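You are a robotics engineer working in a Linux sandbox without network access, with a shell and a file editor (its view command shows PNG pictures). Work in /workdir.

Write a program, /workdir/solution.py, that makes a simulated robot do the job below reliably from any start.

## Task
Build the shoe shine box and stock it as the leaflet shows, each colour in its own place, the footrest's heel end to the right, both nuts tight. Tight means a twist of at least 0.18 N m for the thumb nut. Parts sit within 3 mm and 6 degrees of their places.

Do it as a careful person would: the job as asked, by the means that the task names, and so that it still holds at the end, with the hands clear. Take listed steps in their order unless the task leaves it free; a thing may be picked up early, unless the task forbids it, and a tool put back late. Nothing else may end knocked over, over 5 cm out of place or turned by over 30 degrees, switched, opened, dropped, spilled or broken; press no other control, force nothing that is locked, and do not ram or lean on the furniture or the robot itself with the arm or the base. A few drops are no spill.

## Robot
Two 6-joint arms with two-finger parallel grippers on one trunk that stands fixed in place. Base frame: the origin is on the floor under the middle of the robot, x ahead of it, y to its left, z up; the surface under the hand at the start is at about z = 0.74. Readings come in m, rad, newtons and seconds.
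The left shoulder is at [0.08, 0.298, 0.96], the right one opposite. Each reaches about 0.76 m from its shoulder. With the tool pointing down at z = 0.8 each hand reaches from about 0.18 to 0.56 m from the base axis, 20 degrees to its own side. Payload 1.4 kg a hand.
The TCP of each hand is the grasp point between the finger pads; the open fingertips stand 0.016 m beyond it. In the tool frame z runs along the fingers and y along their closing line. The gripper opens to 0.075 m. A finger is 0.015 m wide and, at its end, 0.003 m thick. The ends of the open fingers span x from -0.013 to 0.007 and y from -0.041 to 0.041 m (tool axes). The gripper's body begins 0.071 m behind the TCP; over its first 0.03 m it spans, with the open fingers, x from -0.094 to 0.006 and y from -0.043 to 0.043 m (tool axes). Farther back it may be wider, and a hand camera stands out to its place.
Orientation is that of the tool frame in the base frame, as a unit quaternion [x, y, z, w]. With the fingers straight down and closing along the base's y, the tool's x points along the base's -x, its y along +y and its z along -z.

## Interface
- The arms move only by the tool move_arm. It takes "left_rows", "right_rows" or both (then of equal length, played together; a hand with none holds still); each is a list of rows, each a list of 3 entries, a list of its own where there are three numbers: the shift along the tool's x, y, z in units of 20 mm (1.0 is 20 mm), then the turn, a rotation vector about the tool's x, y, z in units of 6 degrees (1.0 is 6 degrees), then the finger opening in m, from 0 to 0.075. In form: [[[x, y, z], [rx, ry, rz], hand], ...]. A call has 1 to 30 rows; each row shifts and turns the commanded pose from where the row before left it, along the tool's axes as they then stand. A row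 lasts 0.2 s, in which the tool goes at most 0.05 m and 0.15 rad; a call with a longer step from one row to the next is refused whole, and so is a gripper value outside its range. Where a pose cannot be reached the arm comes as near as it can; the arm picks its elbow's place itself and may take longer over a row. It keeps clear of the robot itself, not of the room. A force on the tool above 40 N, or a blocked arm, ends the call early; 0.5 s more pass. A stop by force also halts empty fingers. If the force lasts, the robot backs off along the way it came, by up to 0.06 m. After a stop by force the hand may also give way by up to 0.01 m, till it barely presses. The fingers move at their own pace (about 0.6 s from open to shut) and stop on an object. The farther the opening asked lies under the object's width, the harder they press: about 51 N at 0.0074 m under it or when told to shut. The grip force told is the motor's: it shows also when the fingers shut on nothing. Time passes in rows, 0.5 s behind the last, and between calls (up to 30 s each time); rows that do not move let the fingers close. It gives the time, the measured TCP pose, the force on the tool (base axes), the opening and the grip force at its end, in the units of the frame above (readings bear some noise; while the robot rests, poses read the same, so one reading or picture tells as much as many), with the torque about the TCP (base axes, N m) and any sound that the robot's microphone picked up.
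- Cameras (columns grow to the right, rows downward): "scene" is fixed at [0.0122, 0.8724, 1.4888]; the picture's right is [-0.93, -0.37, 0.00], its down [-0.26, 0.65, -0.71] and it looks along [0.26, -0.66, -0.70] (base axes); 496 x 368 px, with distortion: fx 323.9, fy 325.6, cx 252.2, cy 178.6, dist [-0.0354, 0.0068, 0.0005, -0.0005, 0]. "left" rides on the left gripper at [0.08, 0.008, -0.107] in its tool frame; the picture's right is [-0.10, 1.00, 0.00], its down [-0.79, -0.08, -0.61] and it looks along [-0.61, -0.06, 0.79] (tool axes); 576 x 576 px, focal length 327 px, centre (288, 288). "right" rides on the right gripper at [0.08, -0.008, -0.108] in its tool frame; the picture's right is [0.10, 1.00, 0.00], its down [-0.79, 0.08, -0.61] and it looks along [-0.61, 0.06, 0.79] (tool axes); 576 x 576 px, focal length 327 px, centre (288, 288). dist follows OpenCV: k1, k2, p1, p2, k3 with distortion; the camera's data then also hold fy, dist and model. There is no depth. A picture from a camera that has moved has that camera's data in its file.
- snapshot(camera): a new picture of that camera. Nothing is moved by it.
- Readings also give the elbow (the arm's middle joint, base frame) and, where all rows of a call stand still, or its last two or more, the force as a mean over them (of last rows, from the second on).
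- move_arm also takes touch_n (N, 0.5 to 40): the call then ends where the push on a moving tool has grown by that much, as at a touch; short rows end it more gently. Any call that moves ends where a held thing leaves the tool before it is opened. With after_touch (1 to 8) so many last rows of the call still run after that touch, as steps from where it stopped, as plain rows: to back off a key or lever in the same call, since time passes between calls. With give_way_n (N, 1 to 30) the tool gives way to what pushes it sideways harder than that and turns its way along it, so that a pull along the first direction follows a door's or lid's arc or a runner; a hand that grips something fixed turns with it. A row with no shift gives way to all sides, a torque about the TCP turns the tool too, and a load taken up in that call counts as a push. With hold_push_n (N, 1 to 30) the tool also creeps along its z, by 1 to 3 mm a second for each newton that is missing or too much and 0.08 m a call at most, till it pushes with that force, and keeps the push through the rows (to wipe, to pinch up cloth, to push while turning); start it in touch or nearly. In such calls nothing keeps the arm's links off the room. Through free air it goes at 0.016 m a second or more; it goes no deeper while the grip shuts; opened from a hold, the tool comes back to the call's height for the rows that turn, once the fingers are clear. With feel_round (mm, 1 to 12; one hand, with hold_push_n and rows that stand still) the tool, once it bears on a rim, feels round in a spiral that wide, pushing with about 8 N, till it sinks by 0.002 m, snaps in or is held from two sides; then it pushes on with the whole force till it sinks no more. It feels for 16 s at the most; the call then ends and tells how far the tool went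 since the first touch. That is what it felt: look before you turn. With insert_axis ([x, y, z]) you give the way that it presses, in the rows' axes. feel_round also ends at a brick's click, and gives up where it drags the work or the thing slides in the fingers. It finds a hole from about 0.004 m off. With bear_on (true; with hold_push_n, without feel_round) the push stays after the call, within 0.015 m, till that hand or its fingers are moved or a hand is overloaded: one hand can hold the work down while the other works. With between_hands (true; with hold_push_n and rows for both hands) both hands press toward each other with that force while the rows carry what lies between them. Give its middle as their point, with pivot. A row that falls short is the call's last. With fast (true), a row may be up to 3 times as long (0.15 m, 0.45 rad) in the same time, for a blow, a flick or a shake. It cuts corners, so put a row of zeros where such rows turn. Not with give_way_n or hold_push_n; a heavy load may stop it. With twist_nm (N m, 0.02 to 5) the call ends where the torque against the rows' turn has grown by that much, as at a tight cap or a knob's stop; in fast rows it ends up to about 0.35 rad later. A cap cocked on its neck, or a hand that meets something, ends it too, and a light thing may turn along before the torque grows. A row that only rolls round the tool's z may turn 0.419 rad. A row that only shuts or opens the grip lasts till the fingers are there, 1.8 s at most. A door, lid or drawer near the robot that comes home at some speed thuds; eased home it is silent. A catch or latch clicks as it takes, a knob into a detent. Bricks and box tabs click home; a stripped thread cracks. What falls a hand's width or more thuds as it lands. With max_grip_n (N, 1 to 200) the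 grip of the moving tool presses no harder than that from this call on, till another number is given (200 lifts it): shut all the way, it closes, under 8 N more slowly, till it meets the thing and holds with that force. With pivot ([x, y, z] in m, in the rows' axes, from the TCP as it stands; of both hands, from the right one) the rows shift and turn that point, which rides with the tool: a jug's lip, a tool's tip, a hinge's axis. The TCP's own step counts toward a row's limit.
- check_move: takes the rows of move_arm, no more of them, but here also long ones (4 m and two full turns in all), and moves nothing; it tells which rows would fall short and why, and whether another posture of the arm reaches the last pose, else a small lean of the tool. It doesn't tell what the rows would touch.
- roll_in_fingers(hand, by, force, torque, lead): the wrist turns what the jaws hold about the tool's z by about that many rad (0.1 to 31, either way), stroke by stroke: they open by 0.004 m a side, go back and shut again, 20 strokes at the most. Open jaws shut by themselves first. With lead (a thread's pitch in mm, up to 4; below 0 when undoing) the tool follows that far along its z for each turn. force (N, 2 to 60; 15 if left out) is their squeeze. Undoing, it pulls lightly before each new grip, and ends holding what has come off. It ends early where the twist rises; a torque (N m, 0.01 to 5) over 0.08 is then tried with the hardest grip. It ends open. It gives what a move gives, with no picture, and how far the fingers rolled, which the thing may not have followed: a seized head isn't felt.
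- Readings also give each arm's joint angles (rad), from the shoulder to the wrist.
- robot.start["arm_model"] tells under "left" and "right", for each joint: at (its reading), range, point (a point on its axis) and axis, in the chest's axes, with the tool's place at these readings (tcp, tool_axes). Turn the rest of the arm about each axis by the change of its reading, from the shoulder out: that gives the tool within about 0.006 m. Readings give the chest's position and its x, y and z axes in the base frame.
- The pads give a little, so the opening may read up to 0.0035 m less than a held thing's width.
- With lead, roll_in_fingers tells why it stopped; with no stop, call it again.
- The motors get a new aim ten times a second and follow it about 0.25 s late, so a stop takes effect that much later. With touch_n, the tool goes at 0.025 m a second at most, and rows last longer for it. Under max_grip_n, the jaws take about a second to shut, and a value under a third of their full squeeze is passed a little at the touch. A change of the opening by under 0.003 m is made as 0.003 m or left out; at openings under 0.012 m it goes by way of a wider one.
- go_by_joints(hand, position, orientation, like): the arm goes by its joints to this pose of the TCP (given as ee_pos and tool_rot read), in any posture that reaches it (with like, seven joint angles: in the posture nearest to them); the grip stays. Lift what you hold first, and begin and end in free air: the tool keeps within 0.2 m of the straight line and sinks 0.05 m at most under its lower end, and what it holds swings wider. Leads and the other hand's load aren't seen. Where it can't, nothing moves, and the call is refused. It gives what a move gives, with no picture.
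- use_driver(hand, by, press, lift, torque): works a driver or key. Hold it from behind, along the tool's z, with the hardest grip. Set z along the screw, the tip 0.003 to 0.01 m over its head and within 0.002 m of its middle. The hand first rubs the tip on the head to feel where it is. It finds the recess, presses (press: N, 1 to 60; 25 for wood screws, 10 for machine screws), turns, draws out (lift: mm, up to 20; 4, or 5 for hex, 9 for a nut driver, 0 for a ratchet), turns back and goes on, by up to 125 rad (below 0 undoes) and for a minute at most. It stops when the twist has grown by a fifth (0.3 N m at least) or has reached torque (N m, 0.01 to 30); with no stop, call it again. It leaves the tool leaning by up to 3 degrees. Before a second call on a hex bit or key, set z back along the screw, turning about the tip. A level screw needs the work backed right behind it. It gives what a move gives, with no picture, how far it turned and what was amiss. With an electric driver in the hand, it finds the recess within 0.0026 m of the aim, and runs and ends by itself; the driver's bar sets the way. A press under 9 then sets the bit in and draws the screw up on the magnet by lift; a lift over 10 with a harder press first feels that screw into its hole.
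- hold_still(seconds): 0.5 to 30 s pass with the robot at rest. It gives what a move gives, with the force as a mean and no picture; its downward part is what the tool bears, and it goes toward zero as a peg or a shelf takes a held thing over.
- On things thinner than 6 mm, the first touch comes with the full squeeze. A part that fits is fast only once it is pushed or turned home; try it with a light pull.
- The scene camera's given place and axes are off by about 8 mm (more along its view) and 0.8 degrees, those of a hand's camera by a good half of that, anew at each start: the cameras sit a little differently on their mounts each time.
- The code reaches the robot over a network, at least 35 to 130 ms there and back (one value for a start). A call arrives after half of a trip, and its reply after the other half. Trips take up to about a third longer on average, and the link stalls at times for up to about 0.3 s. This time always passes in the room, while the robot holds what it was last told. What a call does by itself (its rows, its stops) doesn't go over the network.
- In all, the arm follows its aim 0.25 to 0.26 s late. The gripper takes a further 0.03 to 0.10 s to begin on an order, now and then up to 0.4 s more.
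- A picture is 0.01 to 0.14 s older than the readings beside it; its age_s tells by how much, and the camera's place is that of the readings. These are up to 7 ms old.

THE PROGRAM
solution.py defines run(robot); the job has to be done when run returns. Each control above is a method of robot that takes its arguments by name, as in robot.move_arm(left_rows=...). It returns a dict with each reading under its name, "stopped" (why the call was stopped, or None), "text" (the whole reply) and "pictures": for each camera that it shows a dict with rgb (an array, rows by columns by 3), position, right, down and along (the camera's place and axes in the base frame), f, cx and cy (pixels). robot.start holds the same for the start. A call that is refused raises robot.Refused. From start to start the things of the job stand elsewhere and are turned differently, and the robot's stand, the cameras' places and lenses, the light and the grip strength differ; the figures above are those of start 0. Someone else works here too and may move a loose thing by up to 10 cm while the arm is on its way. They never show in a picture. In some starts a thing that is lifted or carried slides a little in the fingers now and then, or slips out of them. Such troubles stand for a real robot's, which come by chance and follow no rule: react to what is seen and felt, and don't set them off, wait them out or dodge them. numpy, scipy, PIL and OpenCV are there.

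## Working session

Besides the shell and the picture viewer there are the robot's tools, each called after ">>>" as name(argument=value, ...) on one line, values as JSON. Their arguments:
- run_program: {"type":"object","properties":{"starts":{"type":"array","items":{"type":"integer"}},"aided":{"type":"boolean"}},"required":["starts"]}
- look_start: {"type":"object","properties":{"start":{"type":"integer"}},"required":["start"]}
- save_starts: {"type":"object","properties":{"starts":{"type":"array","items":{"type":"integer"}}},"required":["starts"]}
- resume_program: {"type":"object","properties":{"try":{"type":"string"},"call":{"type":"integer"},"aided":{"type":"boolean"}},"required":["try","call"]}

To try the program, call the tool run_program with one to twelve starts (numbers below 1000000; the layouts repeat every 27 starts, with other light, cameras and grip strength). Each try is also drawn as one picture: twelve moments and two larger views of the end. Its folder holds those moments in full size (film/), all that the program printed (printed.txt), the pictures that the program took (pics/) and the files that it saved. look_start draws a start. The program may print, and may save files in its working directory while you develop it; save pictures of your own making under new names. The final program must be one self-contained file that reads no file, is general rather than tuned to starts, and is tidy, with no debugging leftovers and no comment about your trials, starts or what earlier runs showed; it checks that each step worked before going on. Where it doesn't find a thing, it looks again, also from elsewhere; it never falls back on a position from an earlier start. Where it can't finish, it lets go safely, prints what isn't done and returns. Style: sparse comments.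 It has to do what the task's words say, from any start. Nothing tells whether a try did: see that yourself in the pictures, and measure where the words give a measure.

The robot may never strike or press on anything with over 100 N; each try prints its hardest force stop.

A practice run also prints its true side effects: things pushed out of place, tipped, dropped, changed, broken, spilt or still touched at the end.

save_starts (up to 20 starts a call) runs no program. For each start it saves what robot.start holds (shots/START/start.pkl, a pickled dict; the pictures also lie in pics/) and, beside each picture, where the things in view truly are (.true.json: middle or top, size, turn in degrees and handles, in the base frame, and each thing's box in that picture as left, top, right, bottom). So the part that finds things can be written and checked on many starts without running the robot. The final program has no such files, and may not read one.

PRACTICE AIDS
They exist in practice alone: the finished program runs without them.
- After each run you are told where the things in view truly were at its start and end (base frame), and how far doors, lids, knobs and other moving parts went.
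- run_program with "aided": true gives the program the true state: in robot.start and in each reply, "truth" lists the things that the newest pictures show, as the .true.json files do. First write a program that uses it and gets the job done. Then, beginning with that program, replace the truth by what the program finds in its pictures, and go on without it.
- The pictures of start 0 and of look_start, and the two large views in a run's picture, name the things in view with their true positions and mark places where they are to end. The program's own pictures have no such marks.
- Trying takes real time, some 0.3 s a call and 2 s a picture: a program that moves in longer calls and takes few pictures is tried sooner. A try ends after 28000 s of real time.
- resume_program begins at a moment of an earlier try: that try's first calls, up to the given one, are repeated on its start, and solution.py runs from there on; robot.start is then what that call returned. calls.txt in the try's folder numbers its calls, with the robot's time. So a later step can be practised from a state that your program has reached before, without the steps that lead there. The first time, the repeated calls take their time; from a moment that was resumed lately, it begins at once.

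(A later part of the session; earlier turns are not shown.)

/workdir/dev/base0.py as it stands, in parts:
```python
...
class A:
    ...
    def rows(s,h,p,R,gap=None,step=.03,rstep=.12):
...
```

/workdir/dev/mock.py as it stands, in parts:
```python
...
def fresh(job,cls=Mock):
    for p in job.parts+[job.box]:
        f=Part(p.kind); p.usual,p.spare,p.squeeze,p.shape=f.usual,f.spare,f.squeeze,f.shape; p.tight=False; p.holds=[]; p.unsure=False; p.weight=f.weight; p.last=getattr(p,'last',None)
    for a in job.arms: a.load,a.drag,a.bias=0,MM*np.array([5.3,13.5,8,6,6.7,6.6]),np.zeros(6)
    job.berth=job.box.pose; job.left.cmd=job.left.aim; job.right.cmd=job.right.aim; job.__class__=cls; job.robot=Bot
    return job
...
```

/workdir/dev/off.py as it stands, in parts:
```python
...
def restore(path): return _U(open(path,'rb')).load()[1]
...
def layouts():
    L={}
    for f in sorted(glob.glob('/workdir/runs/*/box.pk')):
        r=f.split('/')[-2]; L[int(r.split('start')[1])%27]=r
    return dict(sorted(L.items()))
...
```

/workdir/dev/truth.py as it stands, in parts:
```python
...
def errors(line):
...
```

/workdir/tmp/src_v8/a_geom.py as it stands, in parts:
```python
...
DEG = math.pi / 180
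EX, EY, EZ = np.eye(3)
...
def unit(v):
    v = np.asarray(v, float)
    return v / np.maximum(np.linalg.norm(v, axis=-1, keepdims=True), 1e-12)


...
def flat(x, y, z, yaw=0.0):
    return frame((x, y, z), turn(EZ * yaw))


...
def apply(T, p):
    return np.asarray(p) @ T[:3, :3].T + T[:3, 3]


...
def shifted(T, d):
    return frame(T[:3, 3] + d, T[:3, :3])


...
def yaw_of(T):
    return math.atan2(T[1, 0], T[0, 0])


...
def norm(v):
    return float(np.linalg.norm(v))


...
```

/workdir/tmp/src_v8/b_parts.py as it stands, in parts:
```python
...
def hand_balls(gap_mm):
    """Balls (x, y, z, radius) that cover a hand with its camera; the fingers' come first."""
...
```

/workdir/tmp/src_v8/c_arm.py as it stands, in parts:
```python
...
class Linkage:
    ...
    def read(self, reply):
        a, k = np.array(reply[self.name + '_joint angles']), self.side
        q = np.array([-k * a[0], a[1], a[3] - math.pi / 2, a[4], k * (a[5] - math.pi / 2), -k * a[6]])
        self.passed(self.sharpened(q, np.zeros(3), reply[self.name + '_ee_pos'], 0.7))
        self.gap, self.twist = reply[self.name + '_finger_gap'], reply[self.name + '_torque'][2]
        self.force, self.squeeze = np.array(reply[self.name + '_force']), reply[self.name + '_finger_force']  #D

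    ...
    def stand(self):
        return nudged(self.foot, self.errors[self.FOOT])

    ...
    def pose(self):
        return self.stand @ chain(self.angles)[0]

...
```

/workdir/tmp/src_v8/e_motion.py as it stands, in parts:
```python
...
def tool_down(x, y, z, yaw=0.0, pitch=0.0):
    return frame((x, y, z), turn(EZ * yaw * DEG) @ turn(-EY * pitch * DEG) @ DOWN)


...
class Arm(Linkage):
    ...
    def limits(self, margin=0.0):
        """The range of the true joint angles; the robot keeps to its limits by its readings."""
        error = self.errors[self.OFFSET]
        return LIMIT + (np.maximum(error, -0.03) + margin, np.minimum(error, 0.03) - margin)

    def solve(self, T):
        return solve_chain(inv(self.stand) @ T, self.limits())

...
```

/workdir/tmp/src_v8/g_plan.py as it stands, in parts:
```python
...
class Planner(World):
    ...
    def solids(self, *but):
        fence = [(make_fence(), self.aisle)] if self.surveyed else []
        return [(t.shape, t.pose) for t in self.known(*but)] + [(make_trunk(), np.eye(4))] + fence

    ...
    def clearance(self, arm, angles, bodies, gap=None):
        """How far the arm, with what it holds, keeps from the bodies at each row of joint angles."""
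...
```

View /workdir/runs/032_start4/pics/000_scene.png

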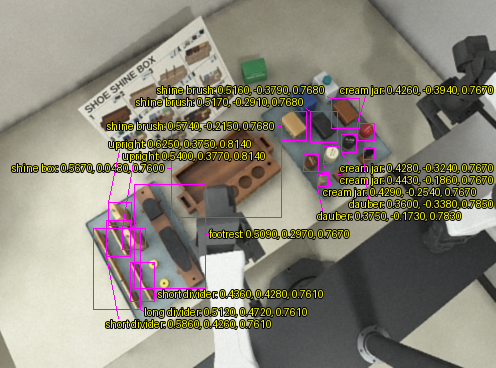

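```bash
cd /workdir && cat src/c_arm.py src/e_motion.py
```

```text
# ---------------------------------------------------------------- arm geometry

UPPER, FORE, WRIST, NOSE, CRANK = 0.264, (0.245, 0.06), 0.074, 0.1663, 0.044
LIMIT = np.array([[-1.7, -1.536, -1.22, -1.536, -1.536, -2.059], [1.7, 2.059, 1.483, 1.536, 1.536, 2.059]])
FLANGE = np.array([[0, 0, 1], [0, 1, 0], [-1, 0, 0.0]])
DOWN = np.diag([-1.0, 1.0, -1.0])


def about(axis, angles):
    i, j = (axis + 1) % 3, (axis + 2) % 3
    R = np.zeros(np.shape(angles) + (3, 3))
    R[..., axis, axis] = 1
    R[..., i, i] = R[..., j, j] = np.cos(angles)
    R[..., j, i] = np.sin(angles)
    R[..., i, j] = -R[..., j, i]
    return R


def chain(q):
    """Tool poses, joint points and joint axes for joint angles (..., 6), from the foot of the arm."""
    R1 = about(2, q[..., 0])
    R2, R3, R4 = (R1 @ about(1, q[..., 1:k].sum(-1)) for k in (2, 3, 4))
    R5 = R4 @ about(2, q[..., 4])
    R6 = R5 @ about(0, q[..., 5])
    shoulder = 0.02 * R1[..., 0]
    elbow = shoulder + UPPER * R2[..., 2]
    wrist = elbow + FORE[0] * R3[..., 0] + FORE[1] * R3[..., 2]
    knuckle = wrist + WRIST * R4[..., 0]
    T = np.zeros(q.shape[:-1] + (4, 4))
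    T[..., :3, :3], T[..., :3, 3], T[..., 3, 3] = R6 @ FLANGE, knuckle + NOSE * R6[..., 0] - CRANK * R6[..., 2], 1
    points = np.stack([0 * shoulder, shoulder, elbow, wrist, knuckle, knuckle], -2)
    axes = np.stack([R1[..., 2], R1[..., 1], R1[..., 1], R1[..., 1], R4[..., 2], R5[..., 0]], -2)
    return T, points, axes


def solve_chain(T, limits=LIMIT):
    """Joint angles for tool poses (..., 4, 4), and the room left to the nearest limit (below zero: none)."""
    R, a = T[..., :3, :3], T[..., :3, 2]
    k = T[..., :3, 3] - NOSE * a - CRANK * R[..., 0]
    q1 = np.arctan2(k[..., 1], k[..., 0])
    c, s = np.cos(q1), np.sin(q1)
    q5 = np.arcsin(np.clip(c * a[..., 1] - s * a[..., 0], -1, 1))
    dip = wrap(np.arctan2(-a[..., 2], c * a[..., 0] + s * a[..., 1]) - 1) + 1
    x, z = np.hypot(k[..., 0], k[..., 1]) - 0.02 - WRIST * np.cos(dip), k[..., 2] + WRIST * np.sin(dip)
    fore = math.hypot(*FORE)
    bend = (x * x + z * z - UPPER ** 2 - fore ** 2) / (2 * UPPER * fore)
    wanted = np.arccos(np.clip(bend, -1, 1))
    angle = np.maximum(wanted, limits[0][2] + math.atan2(*FORE))
    q2 = np.arctan2(x, z) - np.arctan2(fore * np.sin(angle), UPPER + fore * np.cos(angle))
    q3 = angle - math.atan2(*FORE)
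    rest = np.swapaxes(about(2, q1) @ about(1, dip) @ about(2, q5), -1, -2) @ R
    q = np.stack([q1, q2, q3, dip - q2 - q3, q5, np.arctan2(rest[..., 2, 1], rest[..., 1, 1])], -1)
    room = np.minimum(q - limits[0], limits[1] - q).min(-1)
    return q, np.minimum(room, np.where(bend < 1, wanted - 0.2, 0.8 - bend))


def gravity(T, points, axes):
    """Rough torques that the arm's own weight puts on its joints."""
    hand = T[..., :3, 3] - 0.1 * T[..., :3, 2] - CRANK * T[..., :3, 0]
    mid = (points[..., 1:3, :] + points[..., 2:4, :]) / 2
    torque = np.zeros(points.shape[:-1])
    for at, mass, last in ((mid[..., 0, :], 1.3, 2), (mid[..., 1, :], 1.0, 3), (points[..., 4, :], 0.7, 4), (hand, 0.8, 6)):
        lever = at[..., None, :] - points[..., :last, :]
        torque[..., :last] += 9.81 * mass * cross(axes[..., :last, :], lever)[..., 2] * -1
    return torque


def moved_to(point, origin):
    """Turns a nudge about origin into the same nudge about point."""
    M = np.eye(6)
    M[:3, 3:] = -skew(point - origin)
    return M


class Linkage:
    """One arm's readings, and the errors that lie between them and where the hand truly is."""

    OFFSET, JITTER, SLACK, SAG, FOOT, MOUNT = (slice(a, b) for a, b in zip((0, 6, 12, 18, 24, 30), range(6, 37, 6)))
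    USUAL = MM * np.array([0] * 12 + [-2.8, -0.8, -0.2, -0.5, -1.2, -1.3] + [0, 0.6, 0, 6, 14, 0]
                          + [0, 0, 0, 2, -14, 0] + [0] * 6)
    SPREAD = MM * np.array([30] * 6 + [0.8, 0.7, 0.7, 0.9, 1.1, 1.3] + [1.5, 1, 1, 1, 1, 1] + [0, 1, 1.5, 5, 8, 0]
                           + [7, 7, 7, 7, 7, 0] + [5, 5, 5, 11, 11, 11])

    def __init__(self, name, start):
        self.name, self.side = name, 1 if name == 'left' else -1
        self.foot = frame(np.round(start['chest position'], 3) + (0.06, 0.3 * self.side, 0))
        self.errors, self.slack, self.q = self.USUAL.copy(), np.zeros(6), None
        self.read(start)
        self.mount = inv(self.foot @ chain(self.q)[0]) @ camera_of(start['pictures'][name])

    def read(self, reply):
        a, k = np.array(reply[self.name + '_joint angles']), self.side
        q = np.array([-k * a[0], a[1], a[3] - math.pi / 2, a[4], k * (a[5] - math.pi / 2), -k * a[6]])
        self.passed(self.sharpened(q, np.zeros(3), reply[self.name + '_ee_pos'], 0.7))
        self.gap, self.twist = reply[self.name + '_finger_gap'], reply[self.name + '_torque'][2]
        self.force, self.squeeze = np.array(reply[self.name + '_force']), reply[self.name + '_finger_force']  #D

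    def passed(self, q):
        if self.q is not None:
            self.slack = np.clip(self.slack + (q - self.q) / np.maximum(-self.errors[self.SLACK], 1.5 * MM), -1, 1)
        self.q = q

    def sharpened(self, q, point, position, trust):
        """Joint angles made finer by the position read for a point of the hand."""
        T, points, axes = chain(q)
        at = apply(T, point)
        J = cross(axes, at - points).T
        return q + J.T @ np.linalg.solve(J @ J.T + (0.15 / trust) ** 2 * np.eye(3), position - self.foot[:3, 3] - at)

    def bent(self, q, slack):
        e = self.errors
        return e[self.OFFSET] + e[self.JITTER] + e[self.SLACK] * slack + e[self.SAG] * gravity(*chain(q))

    @property
    def stand(self):
        return nudged(self.foot, self.errors[self.FOOT])

    @property
    def lens(self):
        return nudged(self.mount, self.errors[self.MOUNT])

    @property
    def angles(self):
        return self.q + self.bent(self.q, self.slack)

    @property
    def pose(self):
        return self.stand @ chain(self.angles)[0]

    def nudge(self, d):
        self.errors += d

    def rates(self, point):
        """How a thing riding on the hand at this point moves with the joints."""
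        stand, (_, points, axes) = self.stand, chain(self.angles)
        axes = axes @ stand[:3, :3].T
        return np.vstack([cross(axes, point - apply(stand, points)).T, axes.T])

    def sway(self, point, size, camera=False):
        """How it moves with the unknowns."""
        stand, T, J, torque = self.stand, self.pose, self.rates(point), gravity(*chain(self.angles))
        mount = moved_to(point, apply(T, self.lens[:3, 3])) @ np.kron(np.eye(2), T[:3, :3])
        A = np.zeros((6, size))
        A[:, self.span] = np.hstack([J, J, J * self.slack, J * torque, moved_to(point, stand[:3, 3]), mount * camera])
        return A


def camera_of(picture):
    U, _, Vt = np.linalg.svd(np.c_[picture['right'], picture['down'], picture['along']])
    return frame(picture['position'], U @ Vt)


# ---------------------------------------------------------------- moving an arm

OPEN, MOTOR = 0.075, 0.07
STIFFNESS = np.array([80, 80, 80, 20, 10, 10])


def tool_down(x, y, z, yaw=0.0, pitch=0.0):
    return frame((x, y, z), turn(EZ * yaw * DEG) @ turn(-EY * pitch * DEG) @ DOWN)


def between(corners, step=0.03):
    """Joint angles along straight lines through the corners."""
    path = [corners[0][None]]
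    for a, b in zip(corners[:-1], corners[1:]):
        n = int(np.abs(b - a).max() / step) + 1
        path.append(a + np.outer(np.arange(1, n + 1) / n, b - a))
    return np.vstack(path)


def paced(path, pace):
    """The path cut into rows that start and end gently."""
    T = chain(path)[0]
    steps = np.maximum(np.linalg.norm(np.diff(T[:, :3, 3], axis=0), axis=1),
                       np.linalg.norm(np.diff(T[:, :3, :3], axis=0), axis=(1, 2)) / 4.5)
    way = np.r_[0, np.cumsum(steps + 1e-9)]
    for n in itertools.count(1):
        k = np.arange(n)
        speeds = np.minimum(1, np.minimum(0.4 * (k + 1), 0.3 * (n - k)))
        if speeds.sum() * pace >= way[-1]:
            at = np.r_[0, np.cumsum(speeds)] / speeds.sum() * way[-1]
            return np.column_stack([np.interp(at, way, joint) for joint in path.T])


def droop(angles):
    """How far the joints trail under one newton of weight at the TCP."""
    T, points, axes = chain(angles)
    return cross(axes, T[..., None, :3, 3] - points)[..., 2] / STIFFNESS


class Arm(Linkage):
    """Follows paths of true joint angles, aiming ahead of each joint by what friction and load take."""

    def __init__(self, name, world):
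        super().__init__(name, world.robot.start)
        self.world, self.aim, self.opening, self.white = world, self.q, OPEN, None
        self.drag, self.bias, self.load = MM * np.array([5.3, 13.5, 8, 6, 6.7, 6.6]), np.zeros(6), 0.0
        self.hand, self.held = Thing('hand', make_hand(75)), None
        self.hand.parent, self.hand.local = self, np.eye(4)

    def limits(self, margin=0.0):
        """The range of the true joint angles; the robot keeps to its limits by its readings."""
        error = self.errors[self.OFFSET]
        return LIMIT + (np.maximum(error, -0.03) + margin, np.minimum(error, 0.03) - margin)

    def solve(self, T):
        return solve_chain(inv(self.stand) @ T, self.limits())

    def tool_at(self, angles):
        return self.stand @ chain(angles)[0]

    def trim(self, angles):
        return self.bias + (self.load + (self.held.weight if self.held else 0)) * droop(angles)

    def bodies(self, angles=None, radius_mm=42):
        T, points, axes = chain(self.angles if angles is None else angles)
        points[5] += MOTOR * axes[4]
        T, points, across = self.stand @ T, apply(self.stand, points), self.stand[:3, :3] @ axes[1]
        found = [(make_hand(round(self.gap / MM)), T), (make_stalk(), T)]
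        for a, b in zip(points[1:], points[2:]):
            z = unit(b - a)
            found.append((make_link(round(norm(b - a) / MM), radius_mm), frame(a, np.c_[cross(across, z), across, z])))
        return found

    def anchor(self):
        """Make the commanded pose the one that is read, which also ends any push."""
        aim = np.clip(self.q, LIMIT[0] + 0.01, LIMIT[1] - 0.01)
        T = self.foot @ chain(aim)[0]
        with suppress(self.world.robot.Refused):
            self.world.call('go_by_joints', hand=self.name, position=T[:3, 3].tolist(),
                            orientation=Rotation.from_matrix(T[:3, :3]).as_quat().tolist())
            self.aim = aim

    def send(self, aims, **options):
        """Play one row for each aim; tells why the arm was stopped, if it was."""
        aims = np.clip(aims, LIMIT[0] + 0.004, LIMIT[1] - 0.004)
        poses = chain(np.vstack([self.aim, aims]))[0]
        steps = [inv(a) @ b for a, b in zip(poses[:-1], poses[1:])]
        rows = []
        for D in steps:
            shift, w = D[:3, 3], turn_of(D[:3, :3])
            n = int(max(norm(shift) / 0.049, norm(w) / 0.148)) + 1
            rows += [[(turn(-w * k / n) @ shift / n / 0.02).tolist(), (w / n / (6 * DEG)).tolist(), self.opening] for k in range(n)]
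        for i in range(0, len(rows), 30):
            reply = self.world.call('move_arm', **{self.name + '_rows': rows[i:i + 30]}, **options)
            astray = 'out of reach' in reply['text'] or (i + 30 >= len(rows) and np.abs(aims[-1] - self.q).max() > 0.3)
            if reply['stopped'] or astray:
                self.aim = self.q
                self.anchor()
                return reply['stopped'] or 'it fell short'
        self.aim = aims[-1]

    def glide(self, path, pace=0.034, learn=True, **options):
        """Follow the path at the pace, or with none, in one row for each of its points."""
        path = np.vstack([self.angles, path])
        path = paced(between(path), pace) if pace else path
        runs, run, last = [], np.zeros(6), path[0]
        for angles in path[1:]:
            step = (angles - last) * (np.abs(angles - last) > 0.4 * MM)
            run, last = step + run * (step * run >= 0), last + step
            runs.append(run)
        ways, far = np.sign(runs), np.abs(run) > 0.012
        reads = path[1:] - self.bent(path[1:], np.where(ways, ways, self.slack))
        aims = reads + ways * self.drag * np.interp(np.abs(runs), (0, 0.006, 0.06), (0.55, 0.95, 1.15))
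        aims = np.vstack([aims, aims[-1], aims[-1], reads[-1]])
        stopped = self.send(aims + self.trim(aims), **options)
        if not stopped:
            self.slack = np.where(far, ways[-1], self.slack)
            miss, give = learn * far * np.clip(reads[-1] - self.q, -0.008, 0.008), far * droop(self.q)
            log('glide', learn and json.dumps([self.name, self.held and self.held.kind, round(self.load, 3), *[np.round(x * 1e3, 1).tolist() for x in (self.q, run, reads[-1] - self.q, self.bias, self.drag, self.trim(self.q))]]))
            self.load = np.clip(self.load + 0.45 * miss @ give / (give @ give + 0.004 ** 2), -2, 2)
            self.bias += 0.12 * miss
            self.drag += 0.06 * miss * ways[-1]
        return stopped

    def line(self, *poses):
        """Joint angles along straight lines of the tool from where it is through these poses."""
        way = [self.pose]
        for T in poses:
            start, d = way[-1], offset(T, way[-1])
            n = int(max(norm(d[:3]) / 0.005, norm(d[3:]) / 0.03)) + 1
            way += [nudged(start, d * k / n) for k in range(1, n + 1)]
        return np.clip(self.solve(np.array(way[1:]))[0], *self.limits())

    def grip(self, opening, **options):
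        self.opening = float(np.clip(opening, 0, OPEN))
        self.send([self.aim], **options)
```

```bash
cd /workdir && cat src/i_job.py src/z_run.py && grep -n -A14 "def make_carton\|def hand_balls\|def make_hand" src/b_parts.py && grep -n -A14 "^KINDS" src/f_world.py
```

```text
# ---------------------------------------------------------------- the job

# The leaflet's steps as (part, x, y, z, yaw, height of the rim that it passes), in the box's frame; in mm and degrees.
STEPS = ([('long divider', 0, 30, 10.3, 0, 40)] + [('short divider', x, 30, 10.3, 90, 40) for x in (44.5, -44.5)]
         + [(f'{colour} brush', x, -0.25, 9, 0, 40) for colour, x in (('black', -89.05), ('brown', 0), ('natural', 89.05))]
         + [(name, x, 60.25, 9, 0, 40) for name, x in (('blue carton', -89.05), ('flask', 0), ('green carton', 89.05))]
         + [(f'{colour} jar', x, -63.1, 22, 0, 40) for colour, x in (('black', -75.1), ('brown', -25), ('oxblood', 25), ('neutral', 75.1))]
         + [('black dauber', -119.15, -63.1, 12, 0, 40), ('natural dauber', 119.15, -63.1, 12, 0, 40)]
         + [('upright', x, 0, 11, 0, 40) for x in (153.2, -153.2)] + [('footrest', 0, 0, 122, 0, 148.8)]
         + [('nut', x, 0, 141, 0, 148.8) for x in (-153.3, 153.3)])
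STOCKED = 15
BOARD, PITCH, NUT_GAP, BEAR = 0.134, 0.001, 0.038, 0.007


def landings(part, depth):
    """How a part may come to rest over its seat: in it, or if it is a divider, with either end left on the rim."""
    lean = depth / 2 / part.shape.hi[0]
    return np.array([np.eye(4)] + [frame(depth / 2 * EZ, turn(EY * lean * k)) for k in (1, -1) if part.kind in DIVIDERS])


class Job(Handler):
    def error(self, part, goal):
        """Where the part is, as a nudge from its goal; both are in the box's frame."""
        pose = inv(self.box.pose) @ part.pose
        d = offset(pose, goal)
        if part.folds == ROUND:
            d[3:] = cross(EZ, pose[:3, 2]) if pose[2, 2] > 0 else EX
        return d

    def sits(self, part, seat, play=0.002):
        across, tilt = (play, 4) if part.kind in LOOSE else (0.005, 5)
        up = 0.01 if part.kind == 'nut' else 0.0026 if part.kind in DIVIDERS else 0.005
        errors = [np.abs(self.error(part, goal)) for goal in seat @ part.twins[:2]]
        return any(norm(d[:2]) < across and d[2] < up and d[3:].max() < tilt * DEG for d in errors)

    def wriggle(self, arm, tool, inset):
        """Bear on the rim, now more and now less, and sweep from side to side, working outward from inset before the pose."""
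        press, out = arm.rates(tool[:3, 3]) @ droop(arm.angles), unit((tool[:3, 3] - arm.stand[:3, 3]) * (1, 1, 0))
        press /= -press[2]
        start = shifted(nudged(tool, BEAR * press), -inset * out)
        d = offset(raised(tool, -BEAR), start)
        n = 8 * int(2 + norm(d[:3]) / 0.0014)
        poses = [shifted(nudged(start, d * k / n + 0.0025 * math.sin(0.625 * math.pi * k) * press),
                         0.006 * math.sin(0.25 * math.pi * k) * cross(EZ, out)) for k in range(n + 1)]
        self.go(arm, np.clip(arm.solve(np.array(poses))[0], *arm.limits()), None, learn=False)

    def mates(self, part, goal):
        """The fitted parts on which this one is to sit; they have some play."""
        kinds = {'footrest': ['upright'], 'nut': ['footrest', 'upright']}.get(part.kind, [])
        mates = [p for kind in kinds for p in self.parts if p.kind == kind and p.seat is not None and p.seat[0, 3] * goal[0, 3] >= 0]
        for mate in mates:
            self.put(mate, self.box.pose @ mate.seat, spread(0.2, 0.3, 0.55, 0.6) if mate.kind == 'upright' else spread(1.3, 0.3, 0.2, 0.5), self.box)
        return mates

    def alight(self, part, goal, height, tolerance, beyond):
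        """Inch the wrist till the part is in line, then lower it past the height by the shoulder alone."""
        arm, scale = part.holder, np.array([1, 1, 0 if part.folds == ROUND else 0.7 * part.shape.hi[:2].max()])
        lift, low, before = 0.005, 0.0015, np.zeros(3)
        for left in range(10, -1, -1):
            d, J = self.error(part, goal), np.kron(np.eye(2), self.box.pose[:3, :3].T) @ arm.rates(part.pose[:3, 3])
            above, fall = d[2] - height, J[:, 1] / J[2, 1]
            miss, A = (d - fall * above)[[0, 1, 5]] * scale, (J - np.outer(fall, J[2]))[[0, 1, 5], 3:] * scale[:, None]
            step = -np.linalg.solve(A.T @ A + 1e-4 * np.eye(3), A.T @ miss)
            step *= np.abs(step) * np.linalg.norm(A, axis=0) > tolerance * (1.5 - 0.07 * left)
            log('  inch', miss * 1e3, above * 1e3, step * 1e3)
            stuck = norm(before) > 0.0015 and norm(miss - before) < 0.3 * norm(before)
            low, before = min(above + 0.002, 0.006) if stuck else low, np.zeros(3)
            if left and (norm(miss) > (0.005 if left == 10 else 0.009) or not low < above < low + 0.0085):
                lift = np.clip(lift + 0.5 * (low + 0.0035 - above), 0.003, 0.014)
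                self.slide(arm, self.box.pose @ raised(goal, height + lift) @ inv(part.local), learn=False)
            elif left and step.any():
                before = miss
                self.go(arm, [arm.angles + np.r_[0, 0, 0, np.clip(step, -0.015, 0.015)]], 0.02, learn=False)
            else:
                break
        for gain in (1, 2):
            self.go(arm, [arm.angles - np.eye(6)[1] * gain * max(above + beyond, 0) / J[2, 1]], 0.004, learn=False)
            above = self.error(part, goal)[2] - height
            log('  sunk', above * 1e3)
            if above < (-0.003 if height and part.kind in LOOSE else 0.003):
                break

    def put_in(self, part, seat, depth):
        """Lower the held part by depth into its seat in the box, and let go."""
        arm, loose, goal = part.holder, part.kind in LOOSE, seat

        def error():
            return self.error(part, goal)

        def on_rim():
            return depth - 0.004 < error()[2] < depth + 0.005

        def tool(height):
            return self.box.pose @ raised(goal, height) @ inv(part.local)

        def hover():
            return self.lifted(arm, arm.solve(tool(depth + 0.005))[0], 0.024)

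        self.travel(arm, hover())
        for attempt in range(5):
            mates = self.mates(part, seat)
            if self.observe(arm, mates) is False:
                self.seek_box()
                raise Trouble('the box had moved')
            if arm.solve(np.array([tool(0), tool(depth)]))[1].min() < 0.01:
                raise Trouble(f'the {part.name} cannot be put in as it is held')
            self.slide(arm, tool(depth + 0.005))
            self.observe(arm, mates, across=attempt or part.kind in DIVIDERS)
            if part.kind == 'nut':
                goal = frame(apply(mates[-1].local, STUD) - depth * EZ, seat[:3, :3])
            log('low', error() * 1e3, *[apply(m.local, STUD) * 1e3 for m in mates if m.kind == 'upright'])
            self.alight(part, goal, depth, 0.0012 if loose else 0.00035, BEAR)
            log('tried', error() * 1e3, arm.force)
            for inset in () if loose else (0, 0.004):
                if on_rim() or (not inset and part.kind in DIVIDERS + ('footrest',)):
                    self.wriggle(arm, tool(depth), inset)
                    log('wriggled', error() * 1e3, arm.force)
            if loose and error()[2] < depth - 0.003:
                self.slide(arm, tool(0.005), pace=0.008, learn=False)
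                self.observe(arm)
                if error()[2] < 0.01:
                    self.alight(part, goal, 0, 0.0007, 0.003)
            for sink in (0.004, 0.025):
                if 0.002 + 0.1 * sink < error()[2] < depth - 0.003 and norm(error()[:2]) < 0.01:
                    self.slide(arm, tool(-sink), pace=0.008, learn=False)
                    log('down', error() * 1e3, arm.force)
            arm.anchor()
            self.loosen(self.box, spread(0.4, 0, 0, 0.15))
            self.loosen_in_hand(part, 1 if part.kind in DIVIDERS else 0.4)
            self.observe(arm, mates, strained=True)
            log('seen', error() * 1e3)
            if error()[2] < (0.004 if loose else max(0.004, 0.4 * depth)) and norm(error()[:2]) < 0.004:
                return self.release(part, self.box, self.box.pose @ goal @ landings(part, depth))
            if part.kind == 'nut' and abs(error()[2] - depth) < 0.004:
                self.touch(part, mates[-1], STUD)
                log('touched', error() * 1e3)
            self.slide(arm, raised(arm.pose, max(0.008, depth + 0.005 - error()[2])), arm.tool_at(hover()), pace=0.012, learn=False)
        raise Trouble(f'the {part.name} does not go in')

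    def take(self, part, end, stops, direct):
        """Plan the next leg, with smaller margins if need be, and have the part in hand for it; None if it had to be pushed first."""
        for self.daring in (False, True):
            push = self.plan_push(part)
            leg = push or self.plan(part, end, stops, direct)
            self.daring = False
            if push:
                log('PUSH', part.name, push[0].name, push[1][0, :3, 3] * 1e3, push[0].solve(push[1][0])[0] / DEG, offset(push[2][-1], push[2][0]) * 1e3)
                return self.push(part, *push)
            if leg.arm:
                log('PLAN', part.name, leg.merit, leg.arm.name, leg.grasp[:3, 3] * 1e3, leg.width * 1e3, math.acos(-leg.grasp[2, 2]) / DEG, leg.skew, leg.spot is not None and leg.spot[:3, 3] * 1e3, leg.taker is not None)
                if not part.holder:
                    self.pick(part, leg)
                return leg
            log('PLAN none')
        if not part.holder:
            self.lose(part)
        raise Trouble(f'the {part.name} cannot be reached')

    def set_aside(self, part):
        """Bring the part one leg nearer to a roomy spot; tells whether it is there."""
        if part.local is None:
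            self.seek(part)
        spots = self.roomy_spots(part)
        leg = self.take(part, spots[0], spots, False)
        if not leg:
            return False
        if leg.taker:
            return self.hand_over(part, leg)
        self.put_down(part, leg.spot @ leg.twin)
        return part.local is not None

    def advance(self, part, seat, depth, direct):
        """Bring the part one leg nearer to its seat; tells whether it is there."""
        if part.local is None:
            self.seek(part)
        if not part.holder:
            if self.sits(part, seat):
                self.put(part, part.pose, part.doubt(0.7, 0.7, 0.7, 0.7), self.box)
                part.seat = seat
                return True
            if norm(offset(self.box.pose, self.berth) * (1, 1, 0, 0, 0, 0.2)) > 0.03:
                return self.persist('moving the box', lambda _: self.move_box())
            if blocker := self.blocker(part, self.box.pose @ seat):
                return self.persist(f'setting the {blocker.name} aside', lambda _: self.set_aside(blocker))
        x, stops = seat[0, 3], []
        if part.kind == 'upright' and x > 0 and part.parent is not self.box:
            stops = [flat(-x, 0, seat[2, 3])]
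        if part.kind == 'nut' and part.pose[2, 3] < TABLE + 0.1:
            stops = [flat(u, 0, BOARD + 0.0078) for u in (0, -0.05)]
        leg = self.take(part, self.box.pose @ seat, [self.box.pose @ stop for stop in stops], direct or not part.holder)
        if not leg:
            return False
        if leg.taker:
            self.hand_over(part, leg)
        elif leg.spot is None:
            self.put_in(part, seat @ leg.twin, depth)
            log('RESULT', part.name, part.local is not None and self.error(part, seat @ leg.twin) * 1e3)
        elif part.kind == 'upright' and leg.spot[2, 3] > TRAY + 0.003:
            self.put_in(part, stops[0] @ leg.twin, depth)
        else:
            self.put_down(part, leg.spot @ leg.twin)

    def persist(self, what, action, most=16):
        """Repeat an action till it tells that it is done, getting over troubles on the way."""
        troubles = 0
        for _ in range(most):
            try:
                if action(troubles):
                    return
            except (Trouble, ValueError, self.robot.Refused):
                log('TROUBLE', what, excuse())
                troubles += 1
                self.regain()
        raise Lost(f'{what} failed again and again')

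    def open_steps(self, count=len(STEPS)):
        steps = [(name, flat(x * MM, y * MM, z * MM, yaw * DEG), (rim - z) * MM) for name, x, y, z, yaw, rim in STEPS[:count]]
        return [step for step in steps if not any(np.array_equal(p.seat, step[1]) and (p.kind != 'nut' or p.tight) for p in self.parts)]

    def install(self, name, seat, depth):
        end = apply(self.box.pose, seat[:3, 3])
        part = min((p for p in self.parts if p.name == name and p.seat is None), key=lambda p: 9 if p.local is None else norm(p.pose[:3, 3] - end))
        self.persist(f'fitting the {name}', lambda troubles: self.advance(part, seat, depth, troubles % 3 < 2) and (name != 'nut' or self.tighten(part)))
        save(f's{CALLS[0]}', self)

    def stroke(self, nut):
        """The arm that turns the nut farthest in one go, and the poses of its tool on the way."""
        best, middle = (0, None, None), np.r_[nut.pose[:2, 3], TABLE + BOARD + 0.012]
        bodies = self.solids(nut)
        for arm, tilt in itertools.product(self.arms, range(0, 22, 3)):
            tools = np.array([tool_down(*middle, -yaw, tilt) for yaw in range(0, 720, 10)]) @ frame(-PAD * EZ)
            angles, room = arm.solve(tools)
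            fine = (np.minimum(room, arm.solve(raised(tools, 0.009))[1]) > 0.025) & (np.diff(angles[:, 5], prepend=-9) > 0)
            fine &= self.clearance(arm, angles, bodies, 0.026) > 0.0005
            free = self.clearance(arm, angles, bodies, NUT_GAP) > 0.001
            for k in np.flatnonzero(fine[:36] & free[:36]):
                n = np.cumprod(fine[k:k + 19]).sum()
                best = max(best, (n + 3 * free[k + n - 1] + room[k:k + n].min() - 0.3 * tilt, arm, tools[k:k + n]), key=lambda b: b[0])
        if best[0] < 5:
            raise Trouble('the nut cannot be reached')
        return best[1:]

    def nut_height(self, arm, nut):
        """Look at the nut on its stud; tells how far it is above the footrest."""
        view, mates = self.picture(arm), self.mates(nut, nut.seat)
        if self.track(view, self.box, 0.45, spread(2, 0, 0, 1)) is False:
            self.seek_box()
            raise Trouble('the box had moved')
        self.track(view, mates[0])
        hole = mates[0].pose @ flat(nut.seat[0, 3], 0, 0.012)
        self.put(nut, raised(hole, 0.003), spread(0.7, 4, 0.6, 0), self.box)
        if self.track(view, nut, 0.45) is False:
            self.lose(nut)
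            raise Trouble('the nut is not on its stud')
        log('nut at', offset(nut.pose, hole) * 1e3)
        return nut.pose[2, 3] - hole[2, 3]

    def snug(self, arm, nut):
        """Turn on in small steps with a firm grip; tells whether the nut got tight."""
        arm.grip(0, max_grip_n=200)
        axis, start, lead, twists = frame(nut.pose[:3, 3]), arm.pose, arm.q + arm.trim(arm.q) - arm.angles, [0]
        for k in range(1, 14):
            angles, room = arm.solve(axis @ flat(0, 0, 0, -0.045 * k) @ inv(axis) @ start)
            if room < 0.01 or arm.send([angles + lead] * 3):
                break
            twists.append(arm.twist)
            log('snug', offset(arm.pose, start) * 1e3, (arm.aim - arm.q) * 1e3, arm.twist * 1e3, arm.force)
            if twists[-1] > 0.37 and sum(twists[-2:]) > 0.68:
                return True
        return False

    def tighten(self, nut):
        arm, tools = self.stroke(nut)
        log('stroke', arm.name, len(tools), math.acos(-tools[0][2, 2]) / DEG)
        self.park(self.other(arm))
        before = nut.pose[:3, 3]
        self.travel(arm, self.lifted(arm, arm.solve(tools[0])[0], 0.035), NUT_GAP)
        height = self.nut_height(arm, nut)
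        tools = frame((nut.pose[:3, 3] - before) * (1, 1, 0)) @ tools
        self.slide(arm, raised(tools[0], 0.018), tools[0], pace=0.012)
        for k in range(500 // len(tools)):
            arm.grip(0, max_grip_n=20)
            if abs(arm.gap - 0.026) > 0.004:
                raise Trouble('the nut was missed')
            stopped = arm.glide(arm.line(*raised(tools[1:], -0.003)), 0.044, learn=False, twist_nm=0.15)
            reached = min(range(len(tools)), key=lambda i: abs(offset(arm.pose, tools[i])[5]))
            height -= PITCH * reached / 36
            log('turned', k, reached, height * 1e3, arm.gap * 1e3, offset(arm.pose, tools[reached]) * 1e3, arm.twist * 1e3)
            if stopped and height > 0.003 and self.nut_height(arm, nut) > 0.004:
                # It binds above the footrest: ease it back rather than force the thread.
                arm.glide(arm.line(*tools[reached::-1]), 0.03, learn=False)
            elif stopped and self.snug(arm, nut):
                arm.anchor()
                arm.grip(NUT_GAP)
                self.rise(arm, 0.035)
                log('TIGHT')
                nut.tight = self.nut_height(arm, nut) < 0.004
                return nut.tight
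            elif stopped:
                arm.anchor()
            arm.grip(NUT_GAP)
            reached = min(range(len(tools)), key=lambda i: abs(offset(arm.pose, tools[i])[5]))
            self.slide(arm, *raised(tools[reached:0:-1], 0.009), tools[0], pace=0.044)
        raise Trouble('the nut does not get tight')

    def inspect(self):
        """Look the stock over, and mark what no longer sits in its place."""
        views, seated = [], [p for p in self.parts if p.seat is not None and p.kind in STOCK]
        for arm in self.arms:
            self.overlook(arm, patch(self.box.pose, *sorted((0.03 * arm.side, -0.14 * arm.side)), -0.08, 0.08, 0.04), views, 2, 0.22)
        if not self.track(views[-1], self.box, 0.45):
            return self.seek_box()
        self.revisit(views, [self.box])
        for part in seated:
            if not self.recheck(part, views):
                self.lose(part)
            elif not self.sits(part, part.seat, 0.0027):
                part.seat = None
        return True

    def complete(self, count):
        """Do what is open of the first steps; tells whether a look afterwards finds them all done."""
        while steps := self.open_steps(count):
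            self.install(*steps[0])
        return self.inspect() and not self.open_steps(count)

    def work(self):
        self.persist('looking round', lambda _: self.survey())
        self.persist('moving the box', lambda _: self.move_box())
        save('box', self)
        self.persist('stocking the box', lambda _: self.complete(STOCKED), 5)
        self.persist('fitting the footrest', lambda _: self.complete(len(STEPS)), 5)

    def let_go(self, arm):
        """Lower what the hand holds till it touches something, and open the fingers."""
        path, gap = arm.line(raised(arm.pose, TABLE - arm.pose[2, 3])), arm.gap
        free = np.cumprod(self.clearance(arm, path, self.obstacles(arm)) > 0).sum()
        arm.glide(path[:free + 1], 0.012)
        arm.grip(gap + PICK_GAP)
        self.lose(arm.held)
        arm.glide(arm.line(arm.tool_at(self.lifted(arm, arm.angles, 0.06))), 0.015)

    def wind_up(self):
        """Put down what is still held, and take both hands clear."""
        for part in [arm.held for arm in self.arms if arm.held]:
            with suppress(Lost):
                self.persist('putting down', lambda _: not part.holder or self.set_aside(part), 4)
        for arm in self.arms:
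            if arm.held:
                self.let_go(arm)
            with suppress(Lost):
                self.persist('drawing back', lambda _: self.park(arm) or True, 4)


def run(robot):
    job = Job(robot)
    try:
        job.work()
    except Lost as reason:
        print(f'Stopped: {reason}.')
    job.wind_up()
    left = [name for name, _, _ in job.open_steps()]
    print('Not done: ' + ', '.join(left) + '.' if left else 'The box is built and stocked, and both nuts are tight.')
160:def make_carton():
161-    s = Shape('own')
162-    s.block(-39, 39, -24, 24, 0, 64)
163-    return s.done()
164-
165-
166-def make_flask():
167-    s = Shape('white')
168-    s.block(-39, 39, -24, 24, 0, 63.5, 4)
169-    s.paint = 'teal'
170-    s.rod(0, 0, 63.5, 83, 14.2, 1.5, ends=(0.7, 1))
171-    return s.done()
172-
173-
174-# ---------------------------------------------------------------- the robot's body
--
189:def make_hand(gap_mm):
190-    s = Shape(None)
191-    for side in (1, -1):
192-        rings = finger_rings(gap_mm * MM, side)
193-        for i, j in ((0, 2), (2, 4), (4, 5), (5, 7)):
194-            s.solid(np.vstack(rings[i:j + 1]))
195-        for a, b in zip(rings[:4], rings[1:5]):
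196-            s.line(a[1], b[1])
197-            s.line(a[3], b[3])
198-        s.line(rings[0][0], rings[0][1], weight=2)
199-    s.block(-94, 6, -43, 43, -95, -64, edges=False)
200-    s.rod(-44, 0, -215, -95, 32, ends=(0, 0), weight=0)
201-    return s.done()
202-
203-
--
205:def hand_balls(gap_mm):
206-    """Balls (x, y, z, radius) that cover a hand with its camera; the fingers' come first."""
207-    balls, sections = [], np.array(FINGER[::-1])
208-    for z in (13.8, 10, 5.5, 0, -6, -13, -21, -31, -43, -57):
209-        back, inner, outer = (np.interp(z, sections[:, 0], sections[:, k]) for k in (1, 2, 3))
210-        r = (outer - inner) / 2
211-        for x in np.linspace(back + r, FINGER_FRONT - r, 1 + math.ceil((FINGER_FRONT - back - 2 * r) / (2 + 1.5 * r))):
212-            balls += [(x, side * (gap_mm / 2 + inner + r), z, r) for side in (1, -1)]
213-    balls += [(x, y, -80, 16) for x in (-81, -62, -44, -26, -7) for y in (-29, -10, 10, 29)]
214-    balls += [(-44, 0, z, r) for z, r in ((-115, 34), (-145, 36), (-175, 44))]
215-    balls += [(x, 0, -115, 12) for x in (0, 20, 40, 60)] + [(86, y, -116, 19) for y in (-7, 7)]
216-    return np.array(balls) * MM
217-
218-
219-@cache
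30:KINDS = {'box': (make_box, 1, 200, both_ways(along(0, 66, (0, 50, -50, 100, -100), (29,), -62.5)
31-                                             + along(0, 9, (0, 75, -75, 100, -100), (29,), 92.5)
32-                                             + along(90, 9, (58,), (29,), 135.5) + along(90, 9, (58,), (29,), -135.5))),
33-         'footrest': (make_footrest, 1, 200, both_ways(along(0, 50, (0, -30, 30, -60, 60), (3, 7)))),
34-         'flask': (make_flask, 2, 30, along(0, 48, (0, -12, -27), (42, 48, 54))),
35-         'brush': (make_brush, 2, 200, along(0, 48, (0, -12, -25), (40.5, 42.5))),
36-         'carton': (make_carton, 2, 10, along(0, 48, (0, -12, -27), (42, 48, 54, 58))),
37-         'jar': (make_jar, ROUND, 200, along(0, 40, (0,), (32, 37, 41))),
38-         'upright': (make_upright, 2, 200, along(90, 16, (0,), (80, 92, 102)) + along(0, 50, (0,), (80, 92, 102))),
39-         'nut': (make_nut, ROUND, 200, along(0, 25, (0,), (9.5, 11))),
40-         'long divider': (lambda: make_divider(134.5, (-44.5, 44.5), True), 2, 200, along(0, 5, (0, -20, -70), (14, 20))),
41-         'short divider': (lambda: make_divider(61.5, (0,), False), 2, 200, along(0, 5, (15, -28, -34), (15, 22))),
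42-         'dauber': (make_dauber, ROUND, 200, along(0, 24, (0,), (62, 65)))}
43-
44-# Where a part that has fallen over can be pinched from any side: x, z, the axis across, the width, and the fingertips' depth.
```

```bash
cd /workdir && export OMP_NUM_THREADS=1 OPENBLAS_NUM_THREADS=1 && sed -n 174,188p src/b_parts.py && cat dev/mock.py | head -70 && cat tmp/drop.py | head -60; cat dev/modes.py; cat tmp/o.py | cut -c1-300; ls dev/x*.py; tail -30 dev/x7.py
```

```text
# ---------------------------------------------------------------- the robot's body

# Sections of a finger: z, x of its back edge, y of its inner face and of its outer face.
FINGER = ((15.4, -4.9, -0.5, 2.7), (6, -14.1, 0.05, 4.55), (-6, -24.9, 0.7, 6.4), (-20, -37.5, 1.5, 10.9),
          (-35, -50.4, 2.3, 17.3), (-48, -70.4, 3.0, 22.7), (-57, -93, 3.5, 24.5), (-67, -93, 3.7, 24.5))
FINGER_FRONT, PAD = 5.8, 8 * MM


def finger_rings(gap, side):
    return [np.array([(x, side * (gap * 500 + y), z) for x, y in
                      ((FINGER_FRONT, inner), (FINGER_FRONT, outer), (back, outer), (back, inner))])
            for z, back, inner, outer in FINGER]


@cache
exec(open('/workdir/dev/off.py').read())
CALLS=[0]
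def save(*a): pass
class Bot:
    class Refused(Exception): pass
class Mock(Job):
    """Kinematics only: no contacts, and every fit succeeds."""
    n=0; clock=0; want=0.026; turns=0
    def call(s,control,**k):
        s.n+=1; s.clock+=.7
        for a in s.arms:
            if k.get('hand')==a.name: a.cmd=a.q
            rows=k.get(a.name+'_rows')
            if rows:
                assert len(rows)<=30; s.clock+=.2*len(rows)
                T=chain(a.cmd)[0]
                for sh,w,g in rows:
                    assert norm(sh)<=2.5 and norm(w)*6*DEG<=.15
                    T=T@frame(np.array(sh)*.02,turn(np.array(w)*6*DEG)); a.cmd=aim=solve_chain(T)[0]
                    aim=aim-(a.held.weight*droop(aim) if a.held else 0); a.passed(np.clip(a.q,aim-a.drag*.9,aim+a.drag*.9))
                a.gap=g or s.want; a.twist=.4
        stop=None
        if 'twist_nm' in k:
            s.turns+=1; stop='torque' if s.turns%3==0 else None
        return {'stopped':stop,'text':''}
    def grasp(s,arm,part,grasp,width,skew=(0,0)): s.want=width; Job.grasp(s,arm,part,grasp,width,skew)
    def hand_over(s,part,leg): s.want=leg.taker.width; Job.hand_over(s,part,leg)
    def picture(s,arm,*a): s.n+=1; return View(arm,dict(rgb=np.zeros((576,576,3),np.uint8),f=327,cx=288,cy=288),[])
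    def track(s,*a,**k): return True
    def refit(s,v,part,starts,S,*a):
        if len(starts)<4 and part.parent is s.box: s.put(part,starts[0],S,part.parent)
    def nut_height(s,arm,nut): Job.nut_height(s,arm,nut); return .001
def fresh(job,cls=Mock):
    for p in job.parts+[job.box]:
        f=Part(p.kind); p.usual,p.spare,p.squeeze,p.shape=f.usual,f.spare,f.squeeze,f.shape; p.tight=False; p.holds=[]; p.unsure=False; p.weight=f.weight; p.last=getattr(p,'last',None)
    for a in job.arms: a.load,a.drag,a.bias=0,MM*np.array([5.3,13.5,8,6,6.7,6.6]),np.zeros(6)
    job.berth=job.box.pose; job.left.cmd=job.left.aim; job.right.cmd=job.right.aim; job.__class__=cls; job.robot=Bot
    return job
def only(*keys):
    global log
    def log(*a):
        if a[0] in keys: print(*[(f'{x:.1f}' if isinstance(x,float) else (np.round(x,1) if isinstance(x,np.ndarray) else x)) for x in a])
if __name__=='__main__' and sys.argv[0].endswith('mock.py'):
    only('TROUBLE','stroke',*os.environ.get('K','').split())
    for run in sys.argv[1:]:
        job=fresh(restore(glob.glob(f'/workdir/runs/{run}*/box.pk')[0])); print(run); t=time.time()
        for step in job.open_steps(): job.install(*step)
        print(job.n,'calls',round(job.clock),'s',round(time.time()-t),'cpu')
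        job.wind_up()
_run = run
def run(robot):
    watchdog(2400)
    key = round(robot.start['left_ee_pos'][0] * 500), round(robot.start['right_ee_pos'][1] * 500)
    mode = min(MODES, key=lambda k: abs(k[0] - key[0]) + abs(k[1] - key[1]))
    drops, skip = MODES[mode] if abs(mode[0] - key[0]) + abs(mode[1] - key[1]) < 2 else ([], [])
    print('drops', drops)
    global STEPS, STOCKED
    STEPS = [s for i, s in enumerate(STEPS) if i not in skip]; STOCKED -= sum(i < 15 for i in skip)
    pick, install = Job.pick, Job.install
    def dropping(self, part, leg):
        pick(self, part, leg)
        if drops and drops[0][0] == part.name and not hasattr(part, 'dropped'):
            part.dropped = True; arm = leg.arm; f = drops.pop(0)[1]
            if f:
                goal = self.lifted(arm, arm.solve(self.end @ leg.twin @ inv(part.local))[0], 0.06)
                path = between([arm.angles, *self.route(arm, goal, arm.gap)])
                self.go(arm, path[1:int(len(path) * f)], 0.034)
            log('DROP', part.name, part.pose[:3, 3] * 1e3)
            arm.grip(arm.gap + 0.006); arm.grip(0); arm.gap = min(arm.gap, 0.001)
            raise Trouble('dropped')
    def going(self, name, seat, depth):
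        self.end = self.box.pose @ seat
        try: install(self, name, seat, depth)
        except Lost as e:
            log('FAIL', e); print('FAIL', e); save(f'fail{CALLS[0]}', self)
            if name in ('upright', 'footrest', 'nut', 'long divider'): raise
            self.wind_up(); global STOCKED
            STEPS.remove([s for s in STEPS if s[0] == name and abs(s[1] * MM - seat[0, 3]) < 1e-6][0]); STOCKED -= 1
    Job.pick, Job.install = dropping, going
    _run(Spy(robot)); print(CALLS[0], 'calls', f'{time.time() - T0:.0f}s')
import pickle,sys
M={}
for s,v in eval(sys.argv[1]).items():
    st=pickle.load(open(f'/workdir/shots/{s}/start.pkl','rb')); M[round(st['left_ee_pos'][0]*500),round(st['right_ee_pos'][1]*500)]=v
open('/workdir/tmp/o.py','w').write(f'MODES = {M}\n'); print(M.keys())
MODES = {(144, -224): ([], [0, 1, 2, 3, 4, 5, 7, 9, 10, 11, 12, 13, 14, 15, 16, 17, 18, 19]), (139, -177): ([], [0, 1, 2, 3, 4, 5, 7, 8, 9, 10, 11, 12, 13, 14, 15, 16, 17, 18, 19]), (149, -237): ([], [0, 1, 2, 3, 4, 5, 7, 8, 9, 10, 11, 12, 13, 14, 15, 16, 17, 18, 19]), (142, -191): ([], [0, 1, 2, 3,
dev/x1.py
dev/x2.py
dev/x3.py
dev/x4.py
dev/x5.py
dev/x6.py
dev/x7.py
def run(robot):
    job = Job(Spy(robot)); rng = np.random.default_rng(1); data = []
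    for arm, T in ((job.left, tool_down(0.38, 0.18, 0.95, -30)), (job.right, tool_down(0.45, -0.2, 0.95, 40, 20))):
        arm.anchor()
        base = arm.solve(T)[0]
        arm.glide([base])
        base = arm.q.copy()
        for k in range(110):
            q0, a0 = arm.q.copy(), arm.aim.copy()
            sign = np.where(rng.random(6) < 0.5 + 8 * (base - q0), 1, -1)
            aim = q0 + sign * (arm.DRAG * rng.uniform(0.4, 1.3, 6) + rng.choice([0.002, 0.006, 0.015]) * rng.random(6))
            n = rng.choice([1, 3, 6])
            arm.send([a0 + (aim - a0) * (i + 1) / n for i in range(n)])
            q1 = arm.q.copy()
            if k % 3 == 0: arm.send([aim] * 4)
            data.append((arm.name, n, q0, a0, aim, q1, arm.q.copy()))
    pickle.dump(data, open('id.pk', 'wb'))
```

```bash
cd /workdir && export OMP_NUM_THREADS=1 OPENBLAS_NUM_THREADS=1 && cat > tmp/r1.py <<'E'
exec(open('/workdir/dev/mock.py').read())
L=layouts(); job=fresh(restore(f'/workdir/runs/{L[4]}/box.pk')); print(L[4])
part=[p for p in job.parts if p.name=='green carton'][0]; arm=job.right
print(part.pose[:3,3], yaw_of(part.pose)/DEG, arm.stand[:3,3], arm.errors[:6]*1e3, arm.limits())
cor=apply(part.pose,np.array([(x,y,.064) for x in(-.039,.039) for y in(-.024,.024)])); print(np.linalg.norm((cor-arm.stand[:3,3])[:,:2],axis=1)*1e3)
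balls=hand_balls(0); heading=math.atan2(*(part.pose[:3,3]-arm.stand[:3,3])[1::-1])/DEG
out=unit((part.pose[:3,3]-arm.stand[:3,3])*(1,1,0)); rows=[]
for yaw,tilt,roll in itertools.product(range(-20,21,5),range(55,86,3),range(-110,111,10)):
    T=tool_down(0,0,0,heading+yaw,tilt)@flat(0,0,0,roll*DEG); P=apply(T,balls[:,:3]); low=P[:,2]-balls[:,3]; tip=balls[:,2]>-.06
    k=np.argmin(np.where(tip,low,9)); c=P[k]-EZ*balls[k,3]
    rs=np.arange(.72,.82,.002); Ts=np.array([shifted(T,arm.stand[:3,3]*(1,1,0)+out*r+EZ*.804-c) for r in rs])
    q,room=arm.solve(Ts); ok=room>.02
    if ok.any():
        i=np.flatnonzero(ok)[-1]; free=job.clearance(arm,q[i:i+1],job.solids(part),0)[0]
        if free>.012: rows.append((rs[i]*1e3,yaw,tilt,roll,free*1e3,*balls[k,:3]*1e3,*q[i]/DEG))
rows.sort(reverse=True)
for r in rows[:25]: print(np.round(r,0))
print([np.round(r[:8]) for r in rows if abs(r[3])<=40][:3])
E
timeout 500 python3 tmp/r1.py
```

```text
026_start4
[ 0.82 -0.21  0.74] 70.84392224688746 [ 0.05 -0.3   0.96] [ 13.01   1.1   -4.17 -47.68   0.23  -5.63] [[-1.69 -1.53 -1.22 -1.57 -1.54 -2.06]
 [ 1.71  2.06  1.48  1.49  1.54  2.05]]
[775.3  731.08 807.99 765.67]
[774.  20.  73. -80.  19.   4.   1.  14.   5.  93. -63. -10.  20. -86.]
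[774.  15.  79. -50.  16.   4.   1.  14.   5.  93. -62. -18.  16. -53.]
[774.  15.  73. -80.  24.   4.   1.  14.   7.  92. -62. -11.  14. -84.]
[774. -15.  73.  80.  20.   4.  -1.  14.   6.  92. -62. -11. -14.  85.]
[774. -20.  73.  80.  24.   4.  -1.  14.   8.  93. -64. -10. -20.  87.]
[772.  20.  79. -50.  16.   4.   1.  14.   4.  92. -62. -17.  22. -54.]
[772.  20.  76. -60.  24.   4.   1.  14.   5.  92. -63. -13.  21. -65.]
[772.  20.  70. -90.  21.   4.   1.  14.   5.  91. -62.  -7.  20. -97.]
[772.  15.  76. -60.  27.   4.   1.  14.   6.  91. -60. -15.  15. -64.]
[772.  15.  73. -70.  30.   4.   1.  14.   6.  91. -62. -10.  14. -74.]
[772.  15.  70. -90.  25.   4.   1.  14.   7.  91. -60.  -9.  14. -95.]
[772.  10.  76. -60.  17.   4.   1.  14.   7.  91. -61. -15.   9. -62.]
[772.  10.  73. -70.  24.   4.   1.  14.   8.  92. -63. -10.   8. -72.]
[772.  10.  73. -80.  30.   4.   1.  14.   8.  91. -60. -13.   8. -82.]
[772.  10.  70. -90.  30.   4.   1.  14.   8.  92. -62.  -8.   8. -93.]
[772. -10.  76.  60.  22.   4.  -1.  14.   5.  91. -61. -15.  -9.  62.]
[772. -10.  73.  80.  18.   4.  -1.  14.   5.  91. -60. -13.  -8.  83.]
[772. -10.  73.  70.  26.   4.  -1.  14.   5.  92. -63. -10.  -8.  73.]
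[772. -10.  70.  90.  16.   4.  -1.  14.   5.  92. -62.  -8.  -8.  93.]
[772. -15.  76.  60.  22.   4.  -1.  14.   7.  91. -60. -15. -15.  64.]
[772. -15.  73.  70.  26.   4.  -1.  14.   6.  91. -62. -10. -14.  75.]
[772. -15.  70.  90.  17.   4.  -1.  14.   6.  91. -60.  -8. -14.  95.]
[772. -20.  79.  50.  14.   4.  -1.  14.   9.  92. -62. -17. -22.  55.]
[772. -20.  76.  60.  19.   4.  -1.  14.   8.  92. -63. -13. -21.  66.]
[772. -20.  70.  90.  17.   4.  -1.  14.   8.  91. -62.  -7. -20.  98.]
[array([766.,  20.,  76., -40.,  14.,   4.,   1.,  14.]), array([760., -10.,  70.,  40.,  17.,   4.,  -1.,  14.]), array([760., -15.,  70.,  40.,  17.,   4.,  -1.,  14.])]
```

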